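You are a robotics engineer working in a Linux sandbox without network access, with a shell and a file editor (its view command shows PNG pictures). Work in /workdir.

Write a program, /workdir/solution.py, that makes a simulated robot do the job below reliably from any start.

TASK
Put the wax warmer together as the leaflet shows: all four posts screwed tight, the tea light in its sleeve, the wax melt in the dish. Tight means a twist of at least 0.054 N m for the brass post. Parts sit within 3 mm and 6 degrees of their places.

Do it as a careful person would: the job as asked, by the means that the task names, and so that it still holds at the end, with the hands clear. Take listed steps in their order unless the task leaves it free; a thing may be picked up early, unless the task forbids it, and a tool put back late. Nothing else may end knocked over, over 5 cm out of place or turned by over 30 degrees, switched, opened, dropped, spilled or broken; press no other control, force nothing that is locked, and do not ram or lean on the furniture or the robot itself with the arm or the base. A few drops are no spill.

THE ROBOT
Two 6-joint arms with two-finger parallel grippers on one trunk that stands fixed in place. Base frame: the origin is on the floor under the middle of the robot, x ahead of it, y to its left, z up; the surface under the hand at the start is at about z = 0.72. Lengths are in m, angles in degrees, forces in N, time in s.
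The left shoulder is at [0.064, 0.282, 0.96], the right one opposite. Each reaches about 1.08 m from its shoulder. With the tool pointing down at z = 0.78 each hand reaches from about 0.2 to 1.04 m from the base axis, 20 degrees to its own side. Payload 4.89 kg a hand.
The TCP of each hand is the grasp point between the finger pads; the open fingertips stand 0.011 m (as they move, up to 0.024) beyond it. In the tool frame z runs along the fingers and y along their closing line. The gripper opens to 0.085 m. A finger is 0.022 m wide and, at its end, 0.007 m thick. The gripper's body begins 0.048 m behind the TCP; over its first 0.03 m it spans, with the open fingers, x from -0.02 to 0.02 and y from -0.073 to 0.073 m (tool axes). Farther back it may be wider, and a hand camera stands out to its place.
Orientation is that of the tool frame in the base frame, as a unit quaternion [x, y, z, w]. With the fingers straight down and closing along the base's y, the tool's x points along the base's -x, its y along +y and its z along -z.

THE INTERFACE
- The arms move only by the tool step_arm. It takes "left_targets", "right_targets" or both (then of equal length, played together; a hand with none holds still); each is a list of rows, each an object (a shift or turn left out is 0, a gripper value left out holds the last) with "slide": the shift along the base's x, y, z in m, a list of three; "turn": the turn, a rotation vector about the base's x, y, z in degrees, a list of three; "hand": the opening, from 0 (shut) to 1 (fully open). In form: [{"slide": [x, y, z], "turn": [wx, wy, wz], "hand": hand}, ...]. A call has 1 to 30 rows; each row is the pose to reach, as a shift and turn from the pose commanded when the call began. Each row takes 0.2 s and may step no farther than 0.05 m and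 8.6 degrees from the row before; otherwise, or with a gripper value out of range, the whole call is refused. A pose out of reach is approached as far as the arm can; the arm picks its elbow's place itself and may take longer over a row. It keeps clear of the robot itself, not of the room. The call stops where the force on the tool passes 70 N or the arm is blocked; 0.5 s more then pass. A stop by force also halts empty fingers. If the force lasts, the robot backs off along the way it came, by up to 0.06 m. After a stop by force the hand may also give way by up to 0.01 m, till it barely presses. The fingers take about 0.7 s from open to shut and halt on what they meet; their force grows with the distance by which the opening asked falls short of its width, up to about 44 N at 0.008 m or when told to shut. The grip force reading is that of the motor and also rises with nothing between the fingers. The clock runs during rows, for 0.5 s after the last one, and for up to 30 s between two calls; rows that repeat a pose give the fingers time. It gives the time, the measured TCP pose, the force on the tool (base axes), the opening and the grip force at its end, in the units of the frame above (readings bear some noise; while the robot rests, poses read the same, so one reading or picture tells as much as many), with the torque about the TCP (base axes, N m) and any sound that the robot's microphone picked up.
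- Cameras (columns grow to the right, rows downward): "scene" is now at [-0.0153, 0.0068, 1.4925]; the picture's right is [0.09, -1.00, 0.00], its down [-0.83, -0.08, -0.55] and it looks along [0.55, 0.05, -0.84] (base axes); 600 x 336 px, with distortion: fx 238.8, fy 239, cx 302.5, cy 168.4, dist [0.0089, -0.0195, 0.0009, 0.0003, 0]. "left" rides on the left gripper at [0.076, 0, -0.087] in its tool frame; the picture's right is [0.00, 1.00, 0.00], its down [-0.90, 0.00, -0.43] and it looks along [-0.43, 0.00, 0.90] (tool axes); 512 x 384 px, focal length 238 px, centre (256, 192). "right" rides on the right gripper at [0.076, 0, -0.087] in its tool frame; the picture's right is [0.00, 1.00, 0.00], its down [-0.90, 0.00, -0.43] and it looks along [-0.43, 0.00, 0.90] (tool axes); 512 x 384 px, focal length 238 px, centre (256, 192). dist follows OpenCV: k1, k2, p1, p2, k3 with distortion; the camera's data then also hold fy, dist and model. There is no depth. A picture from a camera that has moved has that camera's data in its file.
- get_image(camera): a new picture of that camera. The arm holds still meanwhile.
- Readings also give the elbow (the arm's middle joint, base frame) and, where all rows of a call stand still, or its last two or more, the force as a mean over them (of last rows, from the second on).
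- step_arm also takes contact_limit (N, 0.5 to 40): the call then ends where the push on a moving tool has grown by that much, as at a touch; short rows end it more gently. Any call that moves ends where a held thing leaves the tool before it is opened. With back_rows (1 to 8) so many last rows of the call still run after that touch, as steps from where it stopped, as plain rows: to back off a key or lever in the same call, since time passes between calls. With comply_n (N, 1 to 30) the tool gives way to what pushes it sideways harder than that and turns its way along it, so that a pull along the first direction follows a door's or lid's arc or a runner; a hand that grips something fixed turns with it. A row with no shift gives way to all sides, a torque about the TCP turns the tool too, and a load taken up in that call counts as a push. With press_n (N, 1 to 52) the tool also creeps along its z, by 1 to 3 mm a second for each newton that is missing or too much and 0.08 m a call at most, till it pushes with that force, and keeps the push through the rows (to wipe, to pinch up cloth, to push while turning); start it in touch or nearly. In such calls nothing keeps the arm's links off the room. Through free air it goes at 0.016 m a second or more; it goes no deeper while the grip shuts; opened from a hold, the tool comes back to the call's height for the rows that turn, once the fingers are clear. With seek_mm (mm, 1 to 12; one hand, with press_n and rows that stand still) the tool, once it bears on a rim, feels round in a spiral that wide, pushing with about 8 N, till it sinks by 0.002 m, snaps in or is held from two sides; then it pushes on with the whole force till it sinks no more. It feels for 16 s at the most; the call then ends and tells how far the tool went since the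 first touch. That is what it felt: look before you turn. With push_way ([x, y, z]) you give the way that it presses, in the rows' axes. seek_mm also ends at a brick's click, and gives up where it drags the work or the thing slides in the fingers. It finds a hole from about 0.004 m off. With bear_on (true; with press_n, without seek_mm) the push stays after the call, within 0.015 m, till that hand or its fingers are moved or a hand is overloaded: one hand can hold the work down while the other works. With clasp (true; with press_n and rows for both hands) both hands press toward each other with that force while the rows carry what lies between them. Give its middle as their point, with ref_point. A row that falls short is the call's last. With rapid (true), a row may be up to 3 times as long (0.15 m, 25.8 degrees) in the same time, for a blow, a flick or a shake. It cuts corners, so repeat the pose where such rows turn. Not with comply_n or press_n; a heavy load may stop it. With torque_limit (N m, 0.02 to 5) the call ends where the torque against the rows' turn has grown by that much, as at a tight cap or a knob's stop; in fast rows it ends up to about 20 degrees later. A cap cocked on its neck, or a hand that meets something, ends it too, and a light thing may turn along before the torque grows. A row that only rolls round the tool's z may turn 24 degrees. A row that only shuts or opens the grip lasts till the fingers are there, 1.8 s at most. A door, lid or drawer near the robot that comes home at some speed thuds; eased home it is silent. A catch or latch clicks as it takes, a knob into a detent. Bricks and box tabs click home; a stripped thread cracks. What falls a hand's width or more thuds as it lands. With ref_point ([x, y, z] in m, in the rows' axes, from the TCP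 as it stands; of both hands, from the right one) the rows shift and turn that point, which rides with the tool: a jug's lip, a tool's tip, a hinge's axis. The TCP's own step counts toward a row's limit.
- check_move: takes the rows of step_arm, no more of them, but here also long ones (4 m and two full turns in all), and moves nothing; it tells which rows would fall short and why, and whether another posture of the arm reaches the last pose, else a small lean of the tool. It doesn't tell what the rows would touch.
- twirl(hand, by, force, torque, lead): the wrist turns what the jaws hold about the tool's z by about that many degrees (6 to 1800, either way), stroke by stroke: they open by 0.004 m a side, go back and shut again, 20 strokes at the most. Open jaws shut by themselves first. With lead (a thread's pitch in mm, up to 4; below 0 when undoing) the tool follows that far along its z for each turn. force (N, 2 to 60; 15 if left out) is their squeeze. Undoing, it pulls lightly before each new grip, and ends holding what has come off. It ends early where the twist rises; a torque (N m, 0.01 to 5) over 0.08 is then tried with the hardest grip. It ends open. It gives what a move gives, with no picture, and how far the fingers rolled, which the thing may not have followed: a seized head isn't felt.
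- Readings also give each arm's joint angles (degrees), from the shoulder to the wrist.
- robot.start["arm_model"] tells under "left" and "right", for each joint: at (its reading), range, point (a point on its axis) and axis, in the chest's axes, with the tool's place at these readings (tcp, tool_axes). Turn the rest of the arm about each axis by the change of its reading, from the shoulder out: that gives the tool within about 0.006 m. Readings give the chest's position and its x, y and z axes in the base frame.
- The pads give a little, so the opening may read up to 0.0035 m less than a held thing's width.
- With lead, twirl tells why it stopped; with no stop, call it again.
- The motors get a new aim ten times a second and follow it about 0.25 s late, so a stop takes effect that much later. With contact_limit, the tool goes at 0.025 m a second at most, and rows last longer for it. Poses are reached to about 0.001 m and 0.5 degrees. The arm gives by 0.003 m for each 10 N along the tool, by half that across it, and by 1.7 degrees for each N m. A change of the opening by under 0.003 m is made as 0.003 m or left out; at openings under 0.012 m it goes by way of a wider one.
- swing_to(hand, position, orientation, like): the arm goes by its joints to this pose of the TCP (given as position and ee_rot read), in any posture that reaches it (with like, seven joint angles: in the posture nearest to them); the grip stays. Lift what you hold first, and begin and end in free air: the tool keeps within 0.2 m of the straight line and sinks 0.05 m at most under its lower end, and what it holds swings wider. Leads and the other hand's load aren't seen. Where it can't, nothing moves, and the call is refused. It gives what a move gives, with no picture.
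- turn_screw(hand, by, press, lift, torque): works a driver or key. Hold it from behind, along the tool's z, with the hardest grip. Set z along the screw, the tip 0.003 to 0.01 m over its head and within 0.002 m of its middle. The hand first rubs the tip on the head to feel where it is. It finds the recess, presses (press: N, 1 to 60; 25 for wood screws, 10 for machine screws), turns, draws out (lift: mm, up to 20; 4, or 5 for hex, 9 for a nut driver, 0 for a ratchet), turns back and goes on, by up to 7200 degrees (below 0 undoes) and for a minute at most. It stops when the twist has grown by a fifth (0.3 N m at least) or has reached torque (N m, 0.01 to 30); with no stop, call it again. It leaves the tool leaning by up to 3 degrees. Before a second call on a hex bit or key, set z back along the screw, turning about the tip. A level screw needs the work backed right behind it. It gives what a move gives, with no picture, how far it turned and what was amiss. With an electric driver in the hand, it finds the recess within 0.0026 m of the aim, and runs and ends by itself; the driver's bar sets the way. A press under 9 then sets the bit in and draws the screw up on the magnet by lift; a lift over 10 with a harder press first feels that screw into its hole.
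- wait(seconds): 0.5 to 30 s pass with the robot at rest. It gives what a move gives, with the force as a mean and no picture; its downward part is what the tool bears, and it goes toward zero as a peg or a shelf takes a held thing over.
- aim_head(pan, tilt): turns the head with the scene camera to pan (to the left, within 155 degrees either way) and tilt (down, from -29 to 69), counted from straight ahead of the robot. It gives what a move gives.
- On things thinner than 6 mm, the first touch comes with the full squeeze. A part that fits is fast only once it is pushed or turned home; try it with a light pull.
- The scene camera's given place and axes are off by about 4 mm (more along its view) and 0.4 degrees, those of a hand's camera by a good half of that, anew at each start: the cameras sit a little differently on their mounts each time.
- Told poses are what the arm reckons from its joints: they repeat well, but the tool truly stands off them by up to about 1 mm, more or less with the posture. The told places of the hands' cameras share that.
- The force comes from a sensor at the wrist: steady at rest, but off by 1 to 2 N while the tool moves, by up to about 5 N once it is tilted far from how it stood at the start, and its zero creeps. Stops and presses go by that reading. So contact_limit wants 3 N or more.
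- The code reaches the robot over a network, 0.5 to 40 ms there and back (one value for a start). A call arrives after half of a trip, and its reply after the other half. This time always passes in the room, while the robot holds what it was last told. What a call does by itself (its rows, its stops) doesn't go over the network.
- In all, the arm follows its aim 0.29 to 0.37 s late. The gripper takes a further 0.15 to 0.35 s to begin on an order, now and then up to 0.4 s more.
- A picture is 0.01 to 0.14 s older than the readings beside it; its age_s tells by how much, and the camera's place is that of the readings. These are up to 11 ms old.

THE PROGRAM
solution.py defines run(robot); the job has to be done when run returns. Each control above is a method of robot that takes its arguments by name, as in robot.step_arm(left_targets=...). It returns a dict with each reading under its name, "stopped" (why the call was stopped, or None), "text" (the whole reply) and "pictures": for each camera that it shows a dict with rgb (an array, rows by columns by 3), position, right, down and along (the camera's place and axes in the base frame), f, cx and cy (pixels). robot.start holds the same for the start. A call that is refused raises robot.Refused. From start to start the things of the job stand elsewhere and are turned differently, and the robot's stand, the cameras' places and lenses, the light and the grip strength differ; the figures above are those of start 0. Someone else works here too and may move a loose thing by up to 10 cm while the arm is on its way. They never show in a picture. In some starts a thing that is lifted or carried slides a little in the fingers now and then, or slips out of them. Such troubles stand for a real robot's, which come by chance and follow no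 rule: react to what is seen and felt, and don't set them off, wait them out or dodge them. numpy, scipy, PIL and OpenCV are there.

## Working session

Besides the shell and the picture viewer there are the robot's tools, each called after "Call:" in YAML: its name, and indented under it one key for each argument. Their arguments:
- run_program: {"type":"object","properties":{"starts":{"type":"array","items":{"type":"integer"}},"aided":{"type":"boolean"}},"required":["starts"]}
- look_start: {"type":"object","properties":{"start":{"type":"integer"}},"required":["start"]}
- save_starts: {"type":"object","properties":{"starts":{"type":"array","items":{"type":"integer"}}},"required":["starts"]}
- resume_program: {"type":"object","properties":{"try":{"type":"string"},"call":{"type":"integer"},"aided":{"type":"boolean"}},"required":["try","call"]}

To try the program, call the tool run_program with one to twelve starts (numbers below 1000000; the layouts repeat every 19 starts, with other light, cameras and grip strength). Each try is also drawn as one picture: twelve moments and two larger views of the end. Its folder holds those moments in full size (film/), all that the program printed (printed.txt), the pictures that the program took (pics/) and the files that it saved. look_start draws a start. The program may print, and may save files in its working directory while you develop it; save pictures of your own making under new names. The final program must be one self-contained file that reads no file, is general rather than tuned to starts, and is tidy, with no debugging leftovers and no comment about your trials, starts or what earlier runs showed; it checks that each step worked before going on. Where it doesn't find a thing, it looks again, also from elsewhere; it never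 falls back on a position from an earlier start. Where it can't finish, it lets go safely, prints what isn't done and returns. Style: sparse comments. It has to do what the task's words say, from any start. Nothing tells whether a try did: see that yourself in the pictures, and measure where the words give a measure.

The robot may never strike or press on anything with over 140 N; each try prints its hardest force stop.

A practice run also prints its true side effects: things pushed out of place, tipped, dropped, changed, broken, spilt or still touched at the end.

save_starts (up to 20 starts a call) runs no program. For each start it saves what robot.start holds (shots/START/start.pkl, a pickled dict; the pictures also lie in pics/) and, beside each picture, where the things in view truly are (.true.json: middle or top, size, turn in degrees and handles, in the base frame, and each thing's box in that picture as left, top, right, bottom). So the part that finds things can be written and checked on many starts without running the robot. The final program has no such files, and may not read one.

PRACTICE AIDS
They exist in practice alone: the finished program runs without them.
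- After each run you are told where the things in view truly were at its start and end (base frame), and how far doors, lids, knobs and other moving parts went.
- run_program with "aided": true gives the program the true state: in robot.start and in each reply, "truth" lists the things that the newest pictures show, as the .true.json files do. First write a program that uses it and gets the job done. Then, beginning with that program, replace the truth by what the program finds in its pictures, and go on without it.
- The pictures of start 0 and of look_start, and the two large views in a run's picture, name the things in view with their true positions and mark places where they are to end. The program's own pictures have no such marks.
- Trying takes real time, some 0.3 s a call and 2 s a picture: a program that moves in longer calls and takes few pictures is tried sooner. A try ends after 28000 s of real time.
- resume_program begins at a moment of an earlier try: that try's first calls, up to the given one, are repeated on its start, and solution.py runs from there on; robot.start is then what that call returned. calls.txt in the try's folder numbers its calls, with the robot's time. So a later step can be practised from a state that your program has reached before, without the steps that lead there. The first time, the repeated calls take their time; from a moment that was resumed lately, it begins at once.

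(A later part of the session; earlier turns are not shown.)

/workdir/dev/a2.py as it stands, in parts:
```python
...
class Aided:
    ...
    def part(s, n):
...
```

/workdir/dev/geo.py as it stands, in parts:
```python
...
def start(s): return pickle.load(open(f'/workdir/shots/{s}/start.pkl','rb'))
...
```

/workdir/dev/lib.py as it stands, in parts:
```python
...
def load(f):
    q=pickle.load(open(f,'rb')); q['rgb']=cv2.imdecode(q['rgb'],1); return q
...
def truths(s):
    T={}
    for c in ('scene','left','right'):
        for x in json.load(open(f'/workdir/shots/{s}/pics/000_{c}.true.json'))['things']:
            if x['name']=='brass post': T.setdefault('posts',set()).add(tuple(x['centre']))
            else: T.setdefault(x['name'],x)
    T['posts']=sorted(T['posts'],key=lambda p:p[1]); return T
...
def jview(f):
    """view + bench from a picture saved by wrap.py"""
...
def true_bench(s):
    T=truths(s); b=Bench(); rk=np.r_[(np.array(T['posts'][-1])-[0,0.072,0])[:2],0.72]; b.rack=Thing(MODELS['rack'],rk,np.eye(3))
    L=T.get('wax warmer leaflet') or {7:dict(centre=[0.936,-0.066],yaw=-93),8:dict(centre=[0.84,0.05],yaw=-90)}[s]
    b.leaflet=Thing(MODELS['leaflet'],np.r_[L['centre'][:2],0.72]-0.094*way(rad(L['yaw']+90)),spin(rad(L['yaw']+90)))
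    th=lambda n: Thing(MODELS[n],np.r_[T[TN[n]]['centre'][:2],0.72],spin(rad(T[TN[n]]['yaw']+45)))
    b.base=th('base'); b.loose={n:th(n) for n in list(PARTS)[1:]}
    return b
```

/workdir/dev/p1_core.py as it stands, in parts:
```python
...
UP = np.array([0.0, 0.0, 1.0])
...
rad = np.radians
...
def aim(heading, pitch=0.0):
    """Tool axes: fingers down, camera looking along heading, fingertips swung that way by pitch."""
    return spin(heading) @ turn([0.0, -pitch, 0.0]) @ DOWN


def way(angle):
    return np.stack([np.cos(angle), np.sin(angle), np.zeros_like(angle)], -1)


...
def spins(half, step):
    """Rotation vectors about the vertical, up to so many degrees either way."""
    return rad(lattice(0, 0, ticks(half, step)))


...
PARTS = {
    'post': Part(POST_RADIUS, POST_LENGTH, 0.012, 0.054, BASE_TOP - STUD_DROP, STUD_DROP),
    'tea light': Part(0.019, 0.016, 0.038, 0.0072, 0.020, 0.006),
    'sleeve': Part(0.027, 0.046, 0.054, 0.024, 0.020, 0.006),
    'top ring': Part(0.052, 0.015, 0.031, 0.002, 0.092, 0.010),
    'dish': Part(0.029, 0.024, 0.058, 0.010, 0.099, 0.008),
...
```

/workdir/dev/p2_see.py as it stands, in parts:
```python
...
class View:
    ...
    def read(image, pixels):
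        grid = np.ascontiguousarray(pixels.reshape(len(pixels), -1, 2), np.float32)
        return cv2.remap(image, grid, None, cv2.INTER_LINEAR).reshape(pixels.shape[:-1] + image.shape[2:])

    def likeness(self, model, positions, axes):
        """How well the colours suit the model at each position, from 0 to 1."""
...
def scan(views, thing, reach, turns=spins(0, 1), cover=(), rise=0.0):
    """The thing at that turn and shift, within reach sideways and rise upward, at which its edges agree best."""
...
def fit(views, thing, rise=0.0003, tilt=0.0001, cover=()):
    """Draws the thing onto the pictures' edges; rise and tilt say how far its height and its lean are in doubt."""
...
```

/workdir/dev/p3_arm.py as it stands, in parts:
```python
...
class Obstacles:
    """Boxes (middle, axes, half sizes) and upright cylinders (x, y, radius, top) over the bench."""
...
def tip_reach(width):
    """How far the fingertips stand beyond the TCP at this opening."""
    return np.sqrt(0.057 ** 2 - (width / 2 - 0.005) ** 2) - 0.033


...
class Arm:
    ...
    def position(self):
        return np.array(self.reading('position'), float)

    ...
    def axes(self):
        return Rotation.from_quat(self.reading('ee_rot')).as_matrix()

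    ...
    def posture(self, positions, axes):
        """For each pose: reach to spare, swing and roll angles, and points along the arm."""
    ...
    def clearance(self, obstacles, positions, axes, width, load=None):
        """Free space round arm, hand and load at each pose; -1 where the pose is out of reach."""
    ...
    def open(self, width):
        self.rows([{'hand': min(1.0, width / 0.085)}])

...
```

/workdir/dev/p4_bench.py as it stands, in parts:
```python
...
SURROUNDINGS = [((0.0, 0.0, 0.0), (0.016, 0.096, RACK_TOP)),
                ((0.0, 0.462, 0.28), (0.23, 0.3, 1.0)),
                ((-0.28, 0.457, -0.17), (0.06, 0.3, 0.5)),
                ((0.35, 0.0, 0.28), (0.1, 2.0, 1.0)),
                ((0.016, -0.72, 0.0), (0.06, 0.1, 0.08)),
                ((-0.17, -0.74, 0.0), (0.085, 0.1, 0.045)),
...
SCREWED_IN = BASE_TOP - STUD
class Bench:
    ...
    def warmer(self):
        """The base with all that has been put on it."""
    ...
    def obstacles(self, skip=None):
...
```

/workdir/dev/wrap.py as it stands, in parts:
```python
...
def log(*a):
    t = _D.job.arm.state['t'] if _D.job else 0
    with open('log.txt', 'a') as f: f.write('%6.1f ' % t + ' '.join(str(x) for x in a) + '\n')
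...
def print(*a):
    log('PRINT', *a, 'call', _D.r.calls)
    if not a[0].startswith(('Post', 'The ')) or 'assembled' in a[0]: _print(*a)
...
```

```bash
cd /workdir && cat dev/lib.py | head -80; ls shots | wc -l; python3 - <<'E'
import pickle,glob,json,numpy as np
rows=[]
for d in sorted(glob.glob('shots/*'),key=lambda s:int(s.split('/')[1])):
    s=pickle.load(open(d+'/start.pkl','rb'))
    posts=[]
    for f in glob.glob(d+'/pics/*.true.json'):
        t=json.load(open(f)); t=t if isinstance(t,list) else t.get('things',t)
        p=[x['centre'] for x in t if x['name']=='brass post']
        if len(p)>len(posts): posts=p
    r=np.mean(posts,0) if len(posts)==4 else np.full(3,np.nan)
    L=np.array(s['left_position']);R=np.array(s['right_position'])
    rows.append((int(d.split('/')[1]),*L,*R,*r[:2],*(L-r)[:2],*(R-r)[:2]))
np.set_printoptions(precision=2,suppress=True,linewidth=200)
a=np.array(rows)
print(np.nanmin(a,0));print(np.nanmax(a,0))
print(a[np.argsort(-np.nan_to_num(a[:,10],nan=-1))][:24])
E
```

```text
import sys,glob,os,pickle
D='/workdir/dev/'
for f in ('p1_core.py','p2_see.py','p3_arm.py'): exec(compile(open(D+f).read(),f,'exec'))
np.set_printoptions(precision=2,suppress=True,linewidth=200)
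def load(f):
    q=pickle.load(open(f,'rb')); q['rgb']=cv2.imdecode(q['rgb'],1); return q
def blockers(q):
    st=q['state']; A=Rotation.from_quat(st['right_ee_rot']).as_matrix(); S=hand_spheres(st['right_gripper_width'])
    S=S[S[:,2]>-0.09]
    return np.c_[st['right_position']+S[:,:3]@A.T,S[:,3]*1.3]
def view(f,mount=np.zeros(6)):
    q=load(f)
    if 'scene' in f: v=View(q)
    else:
        st=q['state']; A=Rotation.from_quat(st['right_ee_rot']).as_matrix(); C=A@M0
        v=View(q,(st['right_position']+A@[0.076,0,-0.087]+C@mount[:3],C@turn(mount[3:])),blockers(q))
    v.q=q; v.f=f; return v
M0=Rotation.from_matrix([[0,-0.9023,-0.4312],[1,0,0],[0,-0.4312,0.9023]]).as_matrix()
def tr(v,n): 
    return [t for t in v.q['truth'] if t['name']==n]
def draw(v,things,cover=(),s=3,h=80,txt=''):
    im=cv2.resize(v.q['rgb'][...,::-1],None,fx=s,fy=s,interpolation=cv2.INTER_CUBIC).copy()
    for t in things:
        P,px,n=v.outline(t,cover)
        for p in px: cv2.circle(im,tuple(int(x) for x in ((p+.5)*s-.5)*16),12,(0,255,0),-1,cv2.LINE_AA,4)
    c=v.project(things[0].at([0,0,0.02]))*s
    im=cv2.getRectSubPix(im,(2*h*s,2*h*s),(float(np.clip(c[0],0,im.shape[1])),float(np.clip(c[1],0,im.shape[0]))))[::-1,::-1].copy()
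    cv2.putText(im,txt,(3,14),0,0.45,(0,255,255),1); return im
def sheet(ims,cols,out='/tmp/a.png'):
    ims=list(ims)
    while len(ims)%cols: ims.append(ims[0]*0)
    cv2.imwrite(out,np.vstack([np.hstack(ims[i:i+cols]) for i in range(0,len(ims),cols)]))
Hs=HOLES
def base_shape(): return MODELS['base']._replace(shape=MODELS['base'].shape+[(*h[:2],r,0.0202,0.0202) for h in Hs for r in (0.0025,0.005)])
def mount_of(R,show=False):
    vs=[view(f) for f in sorted(glob.glob(f'runs/{R}/*cal.pkl'))]
    b=tr(vs[0],'warmer base')[0]
    T=Thing(base_shape(),np.r_[b['centre'][:2],0.72],spin(rad(b['yaw']+45)))
    S=[(v,fit([v],v.scan(T,0.01,rad([-2,0,2])),0.005)) for v in vs]
    m,B,e=calibrate(S)
    if show:
        print(R,m[:3]*1000,np.degrees(m[3:]),(B.position-T.position)*1000,e)
        for v in vs:
            v=view(v.f,m); t=fit([v],B,0.005); print('    ',(t.position-B.position)*1000)
    return m
RUNS=('010_start0','012_start3','012_start11','012_start16')
RK={'010_start0':(0.59,0.337),'012_start3':(0.64,0.287),'012_start11':(0.64,0.387),'012_start16':(0.69,0.287)}
ZB={'010_start0':-1.07,'012_start3':-.76,'012_start11':-.59,'012_start16':-.97}
def post(x,y,z,lo=0): return [(x,y,0.006,z+max(lo,0.008),z+0.081),(x,y,0.003,z+0.081,z+0.087)]
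import json
def shot(s,cam):
    d=pickle.load(open(f'/workdir/shots/{s}/start.pkl','rb')); q=dict(d['pictures'][cam]); q['truth']=json.load(open(f'/workdir/shots/{s}/pics/000_{cam}.true.json'))['things']
    B=np.zeros((0,4))
    if cam!='scene':
        A=Rotation.from_quat(d[cam+'_ee_rot']).as_matrix(); S=hand_spheres(0.085); S=S[S[:,2]>-0.09]; B=np.c_[d[cam+'_position']+S[:,:3]@A.T,S[:,3]*1.3]
    v=View(q,None,B); v.q=q; v.f=f'{s}{cam}'; return v
def truths(s):
    T={}
    for c in ('scene','left','right'):
        for x in json.load(open(f'/workdir/shots/{s}/pics/000_{c}.true.json'))['things']:
            if x['name']=='brass post': T.setdefault('posts',set()).add(tuple(x['centre']))
            else: T.setdefault(x['name'],x)
    T['posts']=sorted(T['posts'],key=lambda p:p[1]); return T
for f in ('p4_bench.py','p5_job.py'): exec(compile(open(D+f).read(),f,'exec'))
TN={'tea light':'tea light','sleeve':'amber glass sleeve','top ring':'top ring','dish':'melt dish','wax melt':'wax melt','base':'warmer base','post':'brass post'}
def jview(f):
    """view + bench from a picture saved by wrap.py"""
    q=load(f); st=q['state']
    if 'scene' in f: v=View(q)
    else:
        A=Rotation.from_quat(st['right_ee_rot']).as_matrix(); v=View(q,(st['right_position']+A@q['lens'][0],A@q['lens'][1]),blockers(q))
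    v.q=q; v.f=f; j=q['job']; b=Bench(); T=lambda n,t: t and Thing(MODELS[n],*t)
    b.floor=j['floor']; b.rack=T('rack',j['rack']); b.leaflet=T('leaflet',j['leaflet']); b.base=T('base',j['base']); b.stock=j['stock']; b.posts=j['posts']; b.fitted=j['fitted']
    b.loose={k:T(k,t) for k,t in j['loose'].items()}; b.astray=j.get('astray',{})
    return v,b
def true_bench(s):
    T=truths(s); b=Bench(); rk=np.r_[(np.array(T['posts'][-1])-[0,0.072,0])[:2],0.72]; b.rack=Thing(MODELS['rack'],rk,np.eye(3))
    L=T.get('wax warmer leaflet') or {7:dict(centre=[0.936,-0.066],yaw=-93),8:dict(centre=[0.84,0.05],yaw=-90)}[s]
    b.leaflet=Thing(MODELS['leaflet'],np.r_[L['centre'][:2],0.72]-0.094*way(rad(L['yaw']+90)),spin(rad(L['yaw']+90)))
    th=lambda n: Thing(MODELS[n],np.r_[T[TN[n]]['centre'][:2],0.72],spin(rad(T[TN[n]]['yaw']+45)))
59
[ 0.    0.23  0.2   0.96  0.52 -0.3   0.97  0.59  0.22 -0.41 -0.07 -0.24 -0.56]
[87.    0.53  0.63  1.07  0.67  0.04  1.07  0.79  0.31 -0.11  0.37  0.08 -0.27]
[[77.    0.37  0.63  0.98  0.63 -0.3   1.05  0.64  0.27 -0.27  0.37 -0.01 -0.56]
 [20.    0.37  0.63  0.98  0.56 -0.22  1.03  0.64  0.27 -0.27  0.37 -0.08 -0.48]
 [66.    0.23  0.57  0.99  0.54 -0.16  1.03  0.64  0.22 -0.41  0.35 -0.1  -0.38]
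 [46.    0.29  0.54  0.98  0.65 -0.24  1.01  0.69  0.27 -0.4   0.28 -0.04 -0.51]
 [ 7.    0.49  0.38  1.05  0.55 -0.12  1.06  0.79  0.22 -0.3   0.17 -0.24 -0.33]
 [69.    0.47  0.44  0.99  0.56  0.02  1.07  0.64  0.31 -0.17  0.13 -0.08 -0.3 ]
 [35.    0.45  0.34  1.03  0.64 -0.12  1.04  0.69  0.22 -0.24  0.12 -0.05 -0.34]
 [49.    0.48  0.44  0.99  0.56 -0.    0.98  0.64  0.31 -0.16  0.12 -0.08 -0.32]
 [13.    0.51  0.37  1.05  0.65 -0.05  0.97  0.69  0.27 -0.18  0.1  -0.04 -0.31]
 [48.    0.46  0.31  0.98  0.58 -0.18  1.04  0.74  0.22 -0.28  0.1  -0.16 -0.4 ]
 [31.    0.38  0.41  1.    0.56 -0.04  1.07  0.64  0.31 -0.26  0.1  -0.08 -0.36]
 [45.    0.47  0.31  0.97  0.61 -0.19  1.03  0.79  0.22 -0.32  0.09 -0.18 -0.41]
 [68.    0.39  0.4   1.02  0.56  0.    1.06  0.64  0.31 -0.25  0.09 -0.08 -0.31]
 [64.    0.47  0.3   0.98  0.56 -0.07  1.02  0.79  0.22 -0.32  0.09 -0.23 -0.29]
 [ 5.    0.37  0.29  1.02  0.56 -0.07  1.06  0.64  0.22 -0.27  0.08 -0.08 -0.28]
 [15.    0.5   0.34  1.03  0.61 -0.1   1.05  0.69  0.27 -0.19  0.08 -0.07 -0.36]
 [70.    0.45  0.34  1.02  0.65 -0.16  0.97  0.69  0.27 -0.24  0.07 -0.04 -0.42]
 [16.    0.38  0.29  1.01  0.58 -0.15  1.04  0.69  0.22 -0.31  0.07 -0.11 -0.36]
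 [63.    0.45  0.33  1.01  0.55 -0.09  0.97  0.64  0.27 -0.19  0.07 -0.09 -0.36]
 [10.    0.38  0.28  0.97  0.54 -0.14  1.05  0.74  0.22 -0.36  0.07 -0.2  -0.35]
 [41.    0.38  0.28  1.    0.56 -0.07  1.07  0.64  0.22 -0.26  0.07 -0.08 -0.29]
 [37.    0.41  0.38  0.97  0.56 -0.01  0.98  0.59  0.31 -0.18  0.07 -0.03 -0.32]
 [43.    0.38  0.28  1.04  0.55 -0.09  1.01  0.64  0.22 -0.26  0.07 -0.09 -0.3 ]
 [ 4.    0.38  0.28  1.07  0.55 -0.09  1.03  0.59  0.22 -0.21  0.07 -0.04 -0.31]]
```

```bash
cd /workdir && sed -n 80,200p dev/lib.py; cat dev/mo.py; cat dev/ev.py; cat dev/drop.py
```

```text
    th=lambda n: Thing(MODELS[n],np.r_[T[TN[n]]['centre'][:2],0.72],spin(rad(T[TN[n]]['yaw']+45)))
    b.base=th('base'); b.loose={n:th(n) for n in list(PARTS)[1:]}
    return b
exec(open('/workdir/dev/lib.py').read())
import re,time
def groups(d):
    pics=[]; name=None
    L=open(d+'/log.txt').read().split('\n')
    for i,l in enumerate(L):
        m=re.search(r'pic (\d+) (\S+)',l)
        if m: pics.append('%s/%03d_%s.pkl'%(d,int(m[1]),m[2]))
        m=re.search(r'make_out (\d) views',l)
        if m: yield pics[-int(m[1]):]
def case(fs):
    vb=[jview(f) for f in fs]; vs=[v for v,b in vb]; b=vb[-1][1]
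    name=[k for k in b.astray if k not in b.fitted]
    name='post' if 'post' in name else name[0]
    place=np.mean([v.q['state']['right_position'] for v in vs],axis=0); place[2]=b.floor+0.02
    return name,vs,b,place
def describe(name,t,vs):
    if t is None: return 'None'
    m=t.at([0,0,PARTS[name].height/2]); c=[x for v in vs for x in tr(v,TN[name])]
    x=min(c,key=lambda x:gap(x['centre'],m)) if c else None
    return 's%.2f %s tilt %.0f'%(t.support,np.round(t.position*1000),np.degrees(np.arccos(t.axes[2,2])))+(' err %.1f/%s'%(np.abs(m-x['centre']).max()*1000,x.get('tilt',0)) if x else '')
if __name__=='__main__':
    n=int(sys.argv[1])
    for d in sys.argv[2:]:
        print('==',d)
        for k,fs in enumerate(groups(d)):
            if k>=n: break
            name,vs,b,place=case(fs); t0=time.time()
            s=b.in_seat(name,vs) if name!='post' and gap(place,b.base.position)<0.08 else None
            print(' ',fs[0].split('/')[-1][:3],len(vs),name,'| seat',describe(name,s,vs),'| out',describe(name,b.make_out(name,vs,place),vs),'%.0fs'%(time.time()-t0),flush=True)
import re,sys
# event summary per run
for d in sys.argv[1:]:
    print('==',d); o=''
    for l in open(d+'/log.txt'):
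        t=l.split()[0] if l.split() else ''; t=t.split('.')[0]
        if 'FORCED' in l: o+='\n  %s DROP %s'%(t,re.search(r'DROP (.*) \[',l)[1].replace('share ',''))
        elif 'make_out' in l:
            m=re.search(r'(\d) views (?:.*? s(\S+) \[.*\s(\S+)\s*\] tilt (\S+)(?: err \[(.*?)\] true tilt (\S+))?|None)',l)
            if m[2]: o+=' {%s s%s z%s t%s/%s e%s}'%(m[1],m[2],m[3].split('.')[0],m[4].split('.')[0],m[6],m[5] and '%.1f'%max(abs(float(x)) for x in m[5].split()))
            else: o+=' {None}'
        elif 'PRINT' in l:
            x=re.search(r'PRINT (.*) call',l)[1]
            if x.startswith('Post'): o+=' P%s'%x.split()[4][2:]
            elif 'in its place' in x: o+=' OK:%s,%s'%(x.split()[1],x.split()[-3])
            elif 'FORCED' in last or 'close (0.0,' in last and 'left the' in x: pass
            else: o+=' <%s %s>'%(t,x.replace('Trouble: ','')[:60])
        elif 'STOP' in l: o+=' <%s STOP %s>'%(t,l.split('STOP')[1][:70].strip())
        elif 'SOUND' in l: o+=' <%s %s>'%(t,l.split('SOUND')[1].strip()[:50])
        elif ' stir ' in l: o+=' ~%.0f'%float(re.search(r'\[(.*?)\]',l)[1].split()[2])
        elif ' set_down ' in l: o+=' DOWN'
        elif 'make_room True' in l: o+=' ROOM'
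        elif 'Error' in l: o+=' '+l
        last=l
    print(o[:1500])

# ---- dev: forced drops
_DROP = {'post': 0.3, 'tea light': 0.7, 'sleeve': 0.7, 'top ring': 0.7, 'dish': 0.7, 'wax melt': 0.7}; _LAST = 0
_place = Job.place
def _place2(s, *a):
    arm, bench, name = s.arm, s.bench, s.holding
    key = (name, len(bench.posts))
    if not hasattr(s, 'dropped'): s.dropped = set(); s.rng = np.random.default_rng(int(abs(s.lens[0][0]) * 1e7))
    if key not in s.dropped:
        s.dropped.add(key)
        if s.rng.uniform() < _DROP.get(name, 0):
            share = s.rng.uniform(0, 1) ** 1.5
            now = s.carried().position
            above = 0.03 if name == 'post' else max(0.103 - PARTS[name].seat, 0.008) + 0.025
            goal = arm.position + bench.seat(name, 0).position + above * UP - now
            try:
                stops = arm.route(bench.obstacles(), goal, arm.axes, arm.width)
                k = share * (len(stops) - 1); i = int(k)
                arm.follow(stops[:i + 1] + [stops[i] + (k - i) * (stops[i + 1] - stops[i])])
            except NoWay: share = 0
            log('FORCED DROP', name, 'share %.2f' % share, s.carried().position * 1000)
            arm.open(PARTS[name].grip + 0.01); arm.rows([{'slide': [0, 0, 0.03]}] * 3); arm.close(); s.check_hold()
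    return _place(s, *a)
Job.place = _place2
_persist = Job.persist
def _persist2(s, *a):
    _persist(s, *a)
    if _LAST and len(s.bench.posts) >= _LAST: raise Trouble('dev end')
Job.persist = _persist2
```

```bash
cd /workdir && cat > /tmp/neg.py <<'E'
exec(open('/workdir/dev/lib.py').read())
import re
from multiprocessing import Pool
def groups(d):
    pics=[]
    for l in open(d+'/log.txt'):
        m=re.search(r'pic (\d+) (\S+)',l)
        if m: pics.append('%s/%03d_%s.pkl'%(d,int(m[1]),m[2]))
        if ' in_seat ' in l:
            g=[]
            for p in pics[::-1]:
                if 'close_views' in p and len(g)<3: g.append(p)
                elif g: break
            yield g[::-1],l
def one(d):
    out=[]
    for fs,l in groups(d):
        vb=[jview(f) for f in fs]; vs=[v for v,b in vb]; b=vb[-1][1]
        names=list(PARTS)[1:]; name=names[len(b.fitted)]
        res=[]
        for k in (0,1):
            if k:
                if len(b.fitted)==4: break
                b.fitted=b.fitted+[name]; name=names[len(b.fitted)]
            else:
                w=fit(vs,scan(vs,b.warmer(),0.008,spins(6,2),[b.seat(name)]),cover=[b.seat(name)]); b.base=w
            seat,w=b.seat(name),b.warmer()
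            for reach in (0.002,0.008):
                t=fit(vs,scan(vs,seat,reach,cover=[w]),0.002,0.05,[w])
                colour, spread = t.model.colour
                plain = t.model._replace(colour=(colour, (1.3 * spread[0], 1.3 * spread[1], 9.0)), around=t.model.around + 9)
                c=max(v.likeness(plain, t.position[None], t.axes)[0] for v in vs)
                o=(t.position-seat.position)*1000
                res.append((name,k,reach,t.support,c,np.hypot(*o[:2]),o[2],np.degrees(np.arccos(t.axes[2,2])),d[-2:],len(vs)))
        out+=res
    return out
R=sum(Pool(8).map(one,sorted(glob.glob('runs/022_*'))),[])
pickle.dump(R,open('/tmp/neg.pkl','wb'))
for name in list(PARTS)[1:]:
  for k in (0,1):
    for reach in (0.002,0.008):
        r=[x for x in R if x[:3]==(name,k,reach)]
        if r: print(name,'NEG' if k else 'pos',reach,'\n   s',np.array([x[3] for x in r]),'\n   c',np.array([x[4] for x in r]), '' if k else '\n   xy %s\n   z %s\n   t %s'%tuple(np.array([x[i] for x in r]).round(1) for i in (5,6,7)))
E
nproc; python3 /tmp/neg.py
```

```text
2
tea light pos 0.002 
   s [0.5  0.97 0.94 0.87 0.87 0.75 0.97 0.98 0.83 1.   0.73 0.83] 
   c [0.   0.92 0.97 0.97 0.98 0.93 0.96 0.97 0.95 0.97 0.98 0.95] 
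   xy [0.2 0.9 0.1 0.  0.7 0.4 0.7 0.7 0.8 1.  0.6 0.9]
   z [-1.5  0.8  1.6  1.4  1.4  1.   1.4  1.6  1.5  0.7  1.1  1.6]
   t [0.9 0.8 1.7 0.5 0.7 1.1 1.9 1.9 0.4 1.2 1.9 0.9]
tea light pos 0.008 
   s [0.5  0.97 0.94 0.87 0.87 0.75 0.97 0.98 0.83 1.   0.73 0.83] 
   c [0.   0.92 0.97 0.97 0.98 0.93 0.96 0.97 0.95 0.97 0.98 0.95] 
   xy [0.2 0.9 0.1 0.  0.7 0.4 0.7 0.7 0.8 1.  0.6 0.9]
   z [-1.5  0.8  1.6  1.4  1.4  1.   1.4  1.6  1.5  0.7  1.1  1.6]
   t [0.9 0.8 1.7 0.5 0.7 1.1 1.9 1.9 0.4 1.2 1.9 0.9]
sleeve pos 0.002 
   s [0.85 0.78 0.77 0.72 0.76 0.64 0.86 0.79 0.67 0.8  0.62 0.76] 
   c [0.19 0.32 0.31 0.28 0.26 0.29 0.65 0.28 0.3  0.27 0.28 0.26] 
   xy [0.8 0.5 1.3 0.6 0.3 0.3 0.4 0.6 0.8 0.6 1.1 0.2]
   z [ 0.5  0.5  0.8  0.5  0.4 -0.   0.3  0.6  0.1  0.4 -0.3  0.3]
   t [0.1 0.  0.2 0.1 0.1 0.5 0.2 0.1 0.2 0.2 0.5 0.1]
sleeve pos 0.008 
   s [0.85 0.78 0.77 0.72 0.76 0.64 0.86 0.79 0.67 0.8  0.62 0.76] 
   c [0.19 0.32 0.31 0.28 0.26 0.29 0.65 0.28 0.3  0.27 0.28 0.26] 
   xy [0.8 0.5 1.3 0.6 0.3 0.3 0.4 0.6 0.8 0.6 1.1 0.2]
   z [ 0.5  0.5  0.8  0.5  0.4 -0.   0.3  0.6  0.1  0.4 -0.3  0.3]
   t [0.1 0.  0.2 0.1 0.1 0.5 0.2 0.1 0.2 0.2 0.5 0.1]
sleeve NEG 0.002 
   s [0.2  0.2  0.23 0.17 0.16 0.19 0.24 0.26 0.23 0.24 0.16 0.23] 
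   c [0.21 0.24 0.27 0.27 0.22 0.26 0.2  0.25 0.3  0.24 0.3  0.25] 
sleeve NEG 0.008 
   s [0.28 0.19 0.21 0.22 0.23 0.23 0.24 0.27 0.27 0.28 0.19 0.22] 
   c [0.24 0.2  0.22 0.22 0.21 0.25 0.24 0.2  0.27 0.19 0.21 0.23] 
top ring pos 0.002 
   s [0.83 0.79 0.8  0.79 0.81 0.74 0.78 0.81 0.8  0.79 0.75 0.8 ] 
   c [0.98 0.97 0.98 0.98 0.99 0.95 0.96 0.95 0.97 0.97 0.98 0.96] 
   xy [0.5 0.3 0.7 0.6 0.4 0.5 0.7 0.7 0.4 0.7 0.8 0.2]
   z [0.5 0.4 0.6 0.3 0.4 0.2 0.3 0.4 0.1 0.6 0.2 0.6]
   t [0.1 0.1 0.1 0.2 0.1 0.1 0.1 0.1 0.1 0.  0.1 0.1]
top ring pos 0.008 
   s [0.83 0.79 0.8  0.79 0.81 0.74 0.78 0.81 0.8  0.79 0.75 0.8 ] 
   c [0.98 0.97 0.98 0.98 0.99 0.95 0.96 0.95 0.97 0.97 0.98 0.96] 
   xy [0.5 0.3 0.7 0.6 0.4 0.5 0.7 0.7 0.4 0.7 0.8 0.2]
   z [0.5 0.4 0.6 0.3 0.4 0.2 0.3 0.4 0.1 0.6 0.2 0.6]
   t [0.1 0.1 0.1 0.2 0.1 0.1 0.1 0.1 0.1 0.  0.1 0.1]
top ring NEG 0.002 
   s [0.17 0.13 0.15 0.12 0.13 0.15 0.19 0.18 0.14 0.15 0.11 0.13] 
   c [0.38 0.18 0.17 0.12 0.16 0.23 0.13 0.19 0.21 0.16 0.15 0.18] 
top ring NEG 0.008 
   s [0.16 0.16 0.17 0.14 0.15 0.19 0.19 0.18 0.15 0.16 0.13 0.14] 
   c [0.35 0.21 0.18 0.18 0.14 0.22 0.29 0.19 0.18 0.17 0.18 0.21] 
dish pos 0.002 
   s [0.94 0.92 0.94 0.92 0.94 0.87 0.93 0.93 0.9  0.94 0.9  0.92] 
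   c [0.8  0.71 0.89 0.92 0.91 0.79 0.82 0.79 0.86 0.84 0.85 0.8 ] 
   xy [0.7 0.4 0.4 0.4 0.1 0.1 0.5 0.5 0.8 0.5 0.4 0.6]
   z [0.  0.3 0.3 0.2 0.1 0.5 0.2 0.1 0.6 0.2 0.6 0.3]
   t [0.3 0.3 0.2 0.3 0.2 0.2 0.2 0.3 0.4 0.1 0.2 0.2]
dish pos 0.008 
   s [0.94 0.92 0.94 0.92 0.94 0.87 0.93 0.93 0.9  0.94 0.9  0.92] 
   c [0.8  0.71 0.89 0.92 0.91 0.79 0.82 0.79 0.86 0.84 0.85 0.8 ] 
   xy [0.7 0.4 0.4 0.4 0.1 0.1 0.5 0.5 0.8 0.5 0.4 0.6]
   z [0.  0.3 0.3 0.2 0.1 0.5 0.2 0.1 0.6 0.2 0.6 0.3]
   t [0.3 0.3 0.2 0.3 0.2 0.2 0.2 0.3 0.4 0.1 0.2 0.2]
dish NEG 0.002 
   s [0.11 0.11 0.11 0.1  0.1  0.13 0.16 0.17 0.16 0.11 0.11 0.11] 
   c [0.06 0.05 0.06 0.03 0.06 0.04 0.03 0.09 0.04 0.04 0.06 0.05] 
dish NEG 0.008 
   s [0.13 0.12 0.14 0.14 0.13 0.15 0.16 0.19 0.15 0.13 0.12 0.11] 
   c [0.03 0.07 0.02 0.04 0.03 0.05 0.05 0.04 0.06 0.04 0.04 0.03] 
wax melt pos 0.002 
   s [0.65 0.59 0.6  0.59 0.65 0.57 0.6  0.62 0.63 0.62 0.62 0.65] 
   c [0.91 0.98 0.97 0.92 0.96 0.98 0.98 0.98 0.95 0.97 0.94 0.96] 
   xy [0.7 1.  0.5 0.4 0.4 0.2 0.5 0.3 0.4 0.3 0.3 0.3]
   z [-0.1 -0.1  0.1 -0.1 -0.   0.1 -0.2 -0.1  0.2 -0.   0.2  0.1]
   t [0.9 1.5 1.4 1.7 0.6 1.6 1.7 0.9 1.1 1.5 1.1 1.4]
wax melt pos 0.008 
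   s [0.65 0.59 0.6  0.59 0.65 0.57 0.6  0.62 0.63 0.62 0.62 0.65] 
   c [0.91 0.98 0.97 0.92 0.96 0.98 0.98 0.98 0.95 0.97 0.94 0.96] 
   xy [0.7 1.  0.5 0.4 0.4 0.2 0.5 0.3 0.4 0.3 0.3 0.3]
   z [-0.1 -0.1  0.1 -0.1 -0.   0.1 -0.2 -0.1  0.2 -0.   0.2  0.1]
   t [0.9 1.5 1.4 1.7 0.6 1.6 1.7 0.9 1.1 1.5 1.1 1.4]
wax melt NEG 0.002 
   s [0.18 0.17 0.17 0.21 0.16 0.17 0.18 0.21 0.21 0.17 0.14 0.19] 
   c [0.03 0.02 0.03 0.03 0.03 0.03 0.03 0.03 0.03 0.03 0.03 0.03] 
wax melt NEG 0.008 
   s [0.26 0.26 0.28 0.24 0.26 0.27 0.28 0.3  0.25 0.25 0.22 0.23] 
   c [0.03 0.02 0.03 0.03 0.03 0.03 0.03 0.03 0.03 0.03 0.03 0.03] 
```

```bash
cd /workdir && grep -n "tea light\|touch\|Trouble\|find_rack\|best" runs/022_start49/log.txt | sed -n '1,2p;/plan_grasp tea/,$p' | head -40; ls runs | grep -E "start(11|30|49|68|87)$"
```

```text
2:   5.0 pic 0 find_rack call 4
3:   5.0 find_rack (array([641.9, 315.8, 720. ]), 0.76, array([703.9, 142.8, 720. ]), 0, 0.44) 
141: 501.6 plan_grasp tea light at [-6.5 -6.5 26.1] pitch 40 w 0.047 room -0.008 
143: 506.2 sight tea light s0.86 [714.4 394.1 718.7] tilt 0.0 err [ 1.4  1.1 -1.3] true tilt 0 
144: 506.2 sight_again tea light s0.86 [714.4 394.1 718.7] tilt 0.0 err [ 1.4  1.1 -1.3] true tilt 0 
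145: 513.3 touch (True, array([-0.7, -0. , 21.5]), [-0.7, 0.7, -0.4], 0.0473) 
146: 513.3 PRINT Trouble: the fingers met something on their way round the tea light. call 270
163: 566.8 make_out 3 views tea light s0.29 [722.9  16.2 723.2] tilt 24.3 err [   8.3 -379.7    2.4] true tilt 0 
166: 578.4 make_out 2 views tea light s0.57 [719.2 243.3 735.7] tilt 113.9 err [  -1.1 -150.7    4.4] true tilt 0 
169: 588.8 make_out 2 views tea light s0.37 [710.  318.1 736. ] tilt 109.8 err [-10.5 -75.1   5.3] true tilt 0 
173: 607.3 in_seat tea light s0.50 [545.2 139.4 737.4] tilt 0.9 err [-167.7 -253.5   17.4] true tilt 0 
174: 607.3 PRINT The tea light is in its place, 1.6 mm off. call 308
178: 610.4 best room 0.060 tool [  0.   0. -10.] heading 30 
183: 622.2 touch (False, array([-0.8, -0.1,  0.1]), [0.2, -0.2, 0.2], 0.0763) 
186: 630.1 best room 0.002 tool [  0.  -0. -10.] heading 69 
189: 644.2 touch (False, array([ 0.5, -0.3,  0.3]), [-0.2, 0.0, -0.1], 0.0533) 
190: 651.7 touch (True, array([-0. , -0.2,  5.4]), [0.5, -0.1, 0.8], 0.0533) 
203: 675.3 best room 0.034 tool [ -0.   0. -10.] heading 94 
208: 687.5 touch (False, array([ 0.2, -0.5,  0.2]), [0.5, 0.3, 0.2], 0.0473) 
211: 694.8 best room 0.016 tool [ -0.  -0. -10.] heading 69 
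215: 706.2 touch (False, array([-0.9,  0.4,  0. ]), [-0.3, -0.1, -1.6], 0.0307) 
216: 713.7 touch (True, array([0.5, 0. , 5.7]), [-0.1, -0.1, 0.1], 0.0307) 
229: 736.1 best room 0.041 tool [  0.   0. -10.] heading -40 
234: 747.6 touch (False, array([-0. , -0.1, -0.4]), [-0.3, 0.0, 0.5], 0.0804) 
237: 755.3 best room 0.016 tool [ -0.  -0. -10.] heading -21 
241: 767.3 touch (False, array([-0.1, -0.3,  0.3]), [-0.1, 0.6, -0.3], 0.0581) 
242: 774.8 touch (True, array([-0.2,  0.6,  5.3]), [0.1, 0.1, 0.9], 0.0581) 
255: 796.1 best room 0.044 tool [ -0.  -0. -10.] heading 30 
260: 807.0 touch (False, array([ 0.1, -0. ,  0.5]), [0.2, -0.2, 0.2], 0.0545) 
262: 812.5 PRINT Trouble: the fingers did not close on the wax melt. call 426
274: 856.7 best room 0.044 tool [  0.  -0. -10.] heading -41 
277: 856.7 best room 0.044 tool [  0.  -0. -10.] heading -41 
281: 870.5 touch (False, array([ 0. , -0.2, -0.5]), [0.6, 0.5, 0.0], 0.054) 
284: 877.8 best room 0.026 tool [ -0.  -0. -10.] heading -22 
288: 888.5 touch (False, array([-0.3, -0. , -0.5]), [0.1, 0.5, -0.2], 0.0317) 
289: 894.6 touch (True, array([0.5, 0.2, 5.6]), [-0.3, -0.1, 1.0], 0.0317) 
012_start11
013_start11
015_start30
020_start30
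022_start49
```

```bash
cd /workdir && ls runs/022_start49/*.pkl | sed -n 16,30p; cat dev/pk.py; python3 dev/pk.py /tmp/a.png 2 1.5 runs/022_start49/000* runs/022_start49/018* runs/022_start49/019* runs/022_start49/020*
```

```text
runs/022_start49/015_pick_sight_again.pkl
runs/022_start49/016_place_sight_warmer.pkl
runs/022_start49/017_tighten_sight_warmer.pkl
runs/022_start49/018_fit_part_locate.pkl
runs/022_start49/019_pick_sight_again.pkl
runs/022_start49/020_fit_part_locate.pkl
runs/022_start49/021_inspect_close_views.pkl
runs/022_start49/022_fit_part_locate.pkl
runs/022_start49/023_fit_part_locate.pkl
runs/022_start49/024_fit_part_locate.pkl
runs/022_start49/025_fit_part_locate.pkl
runs/022_start49/026_inspect_close_views.pkl
runs/022_start49/027_inspect_close_views.pkl
runs/022_start49/028_inspect_close_views.pkl
runs/022_start49/029_inspect_close_views.pkl
import sys,pickle,cv2,numpy as np
def load(f):
    q=pickle.load(open(f,'rb')); q['rgb']=cv2.imdecode(q['rgb'],1); return q
if __name__=='__main__':
    out,cols,sc=sys.argv[1],int(sys.argv[2]),float(sys.argv[3]); ims=[]
    for f in sys.argv[4:]:
        im=load(f)['rgb'][::-1,::-1,::-1].copy(); im=cv2.resize(im,None,fx=sc,fy=sc,interpolation=cv2.INTER_CUBIC)
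        cv2.putText(im,f.split('/')[-1][:-4],(5,18),0,0.55,(0,255,255),1); ims.append(im)
    while len(ims)%cols: ims.append(ims[0]*0)
    cv2.imwrite(out,np.vstack([np.hstack(ims[i:i+cols]) for i in range(0,len(ims),cols)]))
```

View /tmp/a.png

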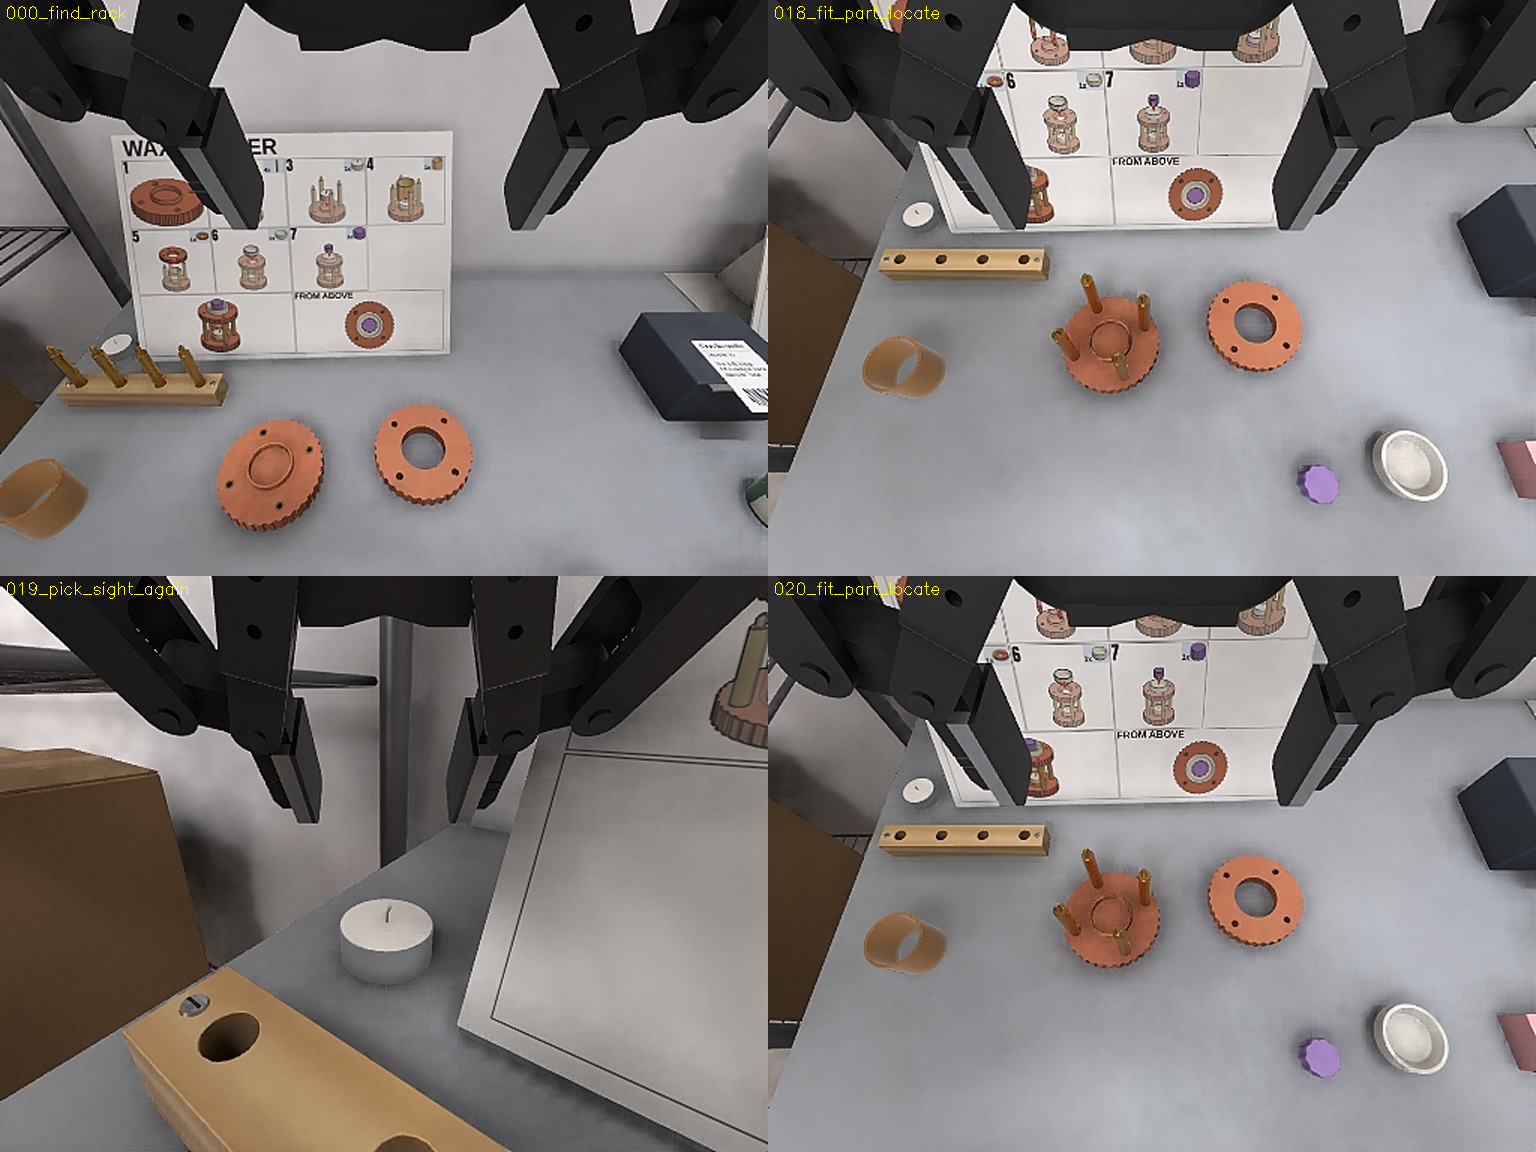

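```bash
cd /workdir && for d in runs/015_start30 runs/020_start30; do echo $d; grep -n "plan_grasp tea\|touch\|Trouble\|find_rack \|truth moved\|close " $d/log.txt | sed -n '1,1p;/plan_grasp tea/,$p' | head -9; done; python3 - <<'E'
exec(open('/workdir/dev/lib.py').read())
for s in (11,30,49,68,87):
    try:
        T=truths(s); print(s,T['wax warmer leaflet'],T['tea light']['centre'],T['warmer base']['centre'],T['posts'][-1])
    except Exception as e: print(s,e)
E
```

```text
runs/015_start30
1:   4.4 pic 0 run_find_rack call 3
runs/020_start30
1:   6.0 pic 0 find_rack call 4
11 {'name': 'wax warmer leaflet', 'centre': [0.792, 0.144, 0.848], 'size': [0.42, 0.188, 0.257], 'yaw': -88.0, 'tilt': 0, 'foot_top_z': [0.72, 0.977], 'box': [204, 45, 327, 129]} [0.713, 0.393, 0.728] [0.546, 0.136, 0.733] (0.64, 0.387, 0.769)
30 [Errno 2] No such file or directory: '/workdir/shots/30/pics/000_scene.true.json'
49 {'name': 'wax warmer leaflet', 'centre': [0.792, 0.144, 0.848], 'size': [0.42, 0.188, 0.257], 'yaw': -88.0, 'tilt': 0, 'foot_top_z': [0.72, 0.977], 'box': [264, 48, 381, 142]} [0.713, 0.393, 0.728] [0.546, 0.136, 0.733] (0.64, 0.387, 0.769)
68 {'name': 'wax warmer leaflet', 'centre': [0.792, 0.144, 0.848], 'size': [0.42, 0.188, 0.257], 'yaw': -88.0, 'tilt': 0, 'foot_top_z': [0.72, 0.977], 'box': [268, 41, 393, 140]} [0.713, 0.393, 0.728] [0.546, 0.136, 0.733] (0.64, 0.387, 0.769)
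87 {'name': 'wax warmer leaflet', 'centre': [0.792, 0.144, 0.848], 'size': [0.42, 0.188, 0.257], 'yaw': -88.0, 'tilt': 0, 'foot_top_z': [0.72, 0.977], 'box': [225, 57, 339, 139]} [0.713, 0.393, 0.728] [0.546, 0.136, 0.733] (0.64, 0.387, 0.769)
```

```bash
cd /workdir && cat > /tmp/far.py <<'E'
exec(open('/workdir/dev/lib.py').read())
np.set_printoptions(precision=0,linewidth=250)
b=true_bench(49); b.stock=[]; b.posts={h:SCREWED_IN for h in range(4)}
class Rb: start=pickle.load(open('shots/49/start.pkl','rb'))
arm=Arm(Rb,'right'); T=b.loose['tea light']; part=PARTS['tea light']
O=b.obstacles('tea light'); leaf=Obstacles(0.5,[O.boxes[len(SURROUNDINGS)]]); rest=Obstacles(b.floor,O.boxes[:len(SURROUNDINGS)],O.cylinders)
hs=np.arange(10,55,5.)
for back in (0,0.006):
  print('back',back,'heading',hs)
  for pitch in np.arange(35,56,2.5):
    P=[];A=[]
    for h in hs:
        ax=aim(rad(h),rad(pitch)); p=T.position+(part.tips+0.008)*UP+(0.008-tip_reach(part.grip))*ax[:,2]-back*way(rad(h))
        low=(p+tip_reach(part.grip)*ax[:,2])[2]-0.011*abs(ax[2,0]); p[2]+=max(0,b.floor+0.0012-low)
        P.append(p);A.append(ax)
    P=np.array(P);A=np.array(A)
    sp=np.min([arm.posture(P+z*UP,A)[0] for z in (0,0.055)],0)
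    old=Arm.posture
    def post(s,p,a):
        r=old(s,p,a); return (np.ones(len(p)),)+r[1:]
    Arm.posture=post
    print('%4.1f'%pitch,'reach',sp*1000,'leaf',arm.clearance(leaf,P,A,0.047)*1000,'rest',arm.clearance(rest,P,A,0.047)*1000)
    Arm.posture=old
E
python3 /tmp/far.py; grep -n "best" runs/022_start49/log.txt | awk -F: '$1>136 && $1<143'
```

```text
back 0 heading [10. 15. 20. 25. 30. 35. 40. 45. 50.]
35.0 reach [-31. -24. -17. -11.  -6.  -2.   1.   3.   4.] leaf [  1.  -3.  -7. -11. -15. -19. -18. -21. -25.] rest [15. 13. 12. 10.  7.  5.  5.  5.  5.]
37.5 reach [-28. -20. -13.  -7.  -2.   3.   6.   8.  10.] leaf [  2.  -2.  -6. -10. -14. -18. -19. -21. -25.] rest [13. 12. 11.  8.  5.  4.  3.  3.  2.]
40.0 reach [-25. -17.  -9.  -3.   3.   7.  11.  13.  15.] leaf [  2.  -1.  -5.  -9. -13. -17. -20. -21. -25.] rest [ 11.   6.   3.   3.   1.   2.  -0.  -5. -10.]
42.5 reach [-22. -14.  -6.   0.   6.  11.  15.  17.  19.] leaf [  2.  -0.  -4.  -8. -12. -16. -20. -21. -25.] rest [  3.  -3.  -7.  -9. -11.  -8. -11. -16. -21.]
45.0 reach [-21. -12.  -4.   3.   9.  14.  18.  21.  23.] leaf [  2.  -0.  -3.  -7. -11. -15. -19. -21. -25.] rest [ -8. -10. -14. -20. -23. -19. -20. -28. -31.]
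47.5 reach [-19. -10.  -2.   5.  12.  17.  21.  24.  26.] leaf [  2.  -0.  -2.  -6. -10. -15. -19. -22. -25.] rest [-20. -20. -24. -31. -34. -28. -27. -39. -40.]
50.0 reach [-19. -10.  -1.   7.  13.  19.  23.  26.  28.] leaf [  2.  -0.  -2.  -5. -10. -14. -18. -22. -26.] rest [-31. -31. -30. -39. -44. -34. -30. -46. -51.]
52.5 reach [-19. -10.  -1.   7.  14.  20.  24.  28.  29.] leaf [  2.  -1.  -2.  -5.  -9. -13. -18. -22. -26.] rest [-42. -40. -32. -42. -48. -41. -37. -46. -52.]
55.0 reach [-20. -10.  -1.   7.  14.  20.  25.  28.  30.] leaf [  2.  -1.  -2.  -4.  -9. -13. -17. -22. -26.] rest [-46. -48. -41. -45. -51. -50. -43. -44. -49.]
back 0.006 heading [10. 15. 20. 25. 30. 35. 40. 45. 50.]
35.0 reach [-27. -19. -12.  -6.  -1.   3.   7.   9.  10.] leaf [  1.   1.  -2.  -6. -10. -14. -18. -21. -22.] rest [11.  9.  8.  7.  5.  5.  5.  5.  5.]
37.5 reach [-23. -15.  -8.  -2.   4.   8.  12.  14.  16.] leaf [  1.   1.  -1.  -5.  -9. -13. -17. -21. -22.] rest [ 9.  7.  7.  6.  4.  3.  3.  3. -1.]
40.0 reach [-21. -12.  -4.   2.   8.  13.  17.  19.  21.] leaf [  1.   0.  -1.  -4.  -8. -12. -16. -21. -22.] rest [  7.   6.   5.   0.  -2.   1.  -2.  -8. -13.]
42.5 reach [-18.  -9.  -1.   6.  12.  17.  21.  23.  25.] leaf [  1.   0.  -1.  -4.  -7. -11. -16. -20. -23.] rest [  1.  -1.  -6. -11. -13. -10. -12. -18. -25.]
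45.0 reach [-16.  -7.   1.   8.  15.  20.  24.  27.  29.] leaf [  1.   0.  -2.  -4.  -6. -11. -15. -19. -24.] rest [-10. -10. -17. -23. -25. -21. -21. -28. -36.]
47.5 reach [-15.  -6.   3.  10.  17.  22.  27.  30.  32.] leaf [  1.   0.  -2.  -4.  -6. -10. -14. -19. -23.] rest [-22. -21. -27. -34. -37. -30. -27. -39. -41.]
50.0 reach [-15.  -5.   4.  12.  19.  24.  29.  32.  34.] leaf [  1.   0.  -2.  -4.  -6.  -9. -14. -18. -23.] rest [-33. -31. -34. -44. -49. -35. -30. -45. -50.]
52.5 reach [-15.  -5.   4.  12.  19.  25.  30.  33.  35.] leaf [  1.   0.  -2.  -5.  -6.  -9. -13. -18. -22.] rest [-44. -42. -35. -47. -52. -40. -37. -43. -46.]
55.0 reach [-16.  -6.   4.  12.  20.  26.  31.  34.  36.] leaf [  1.   0.  -2.  -5.  -6.  -8. -13. -18. -23.] rest [-49. -47. -37. -50. -55. -51. -44. -41. -47.]
139: 501.6 best room -0.009 tool [ 5.  4. -8.] heading 35 
140: 501.6 best room -0.008 tool [ 5.  4. -8.] heading 35 
```

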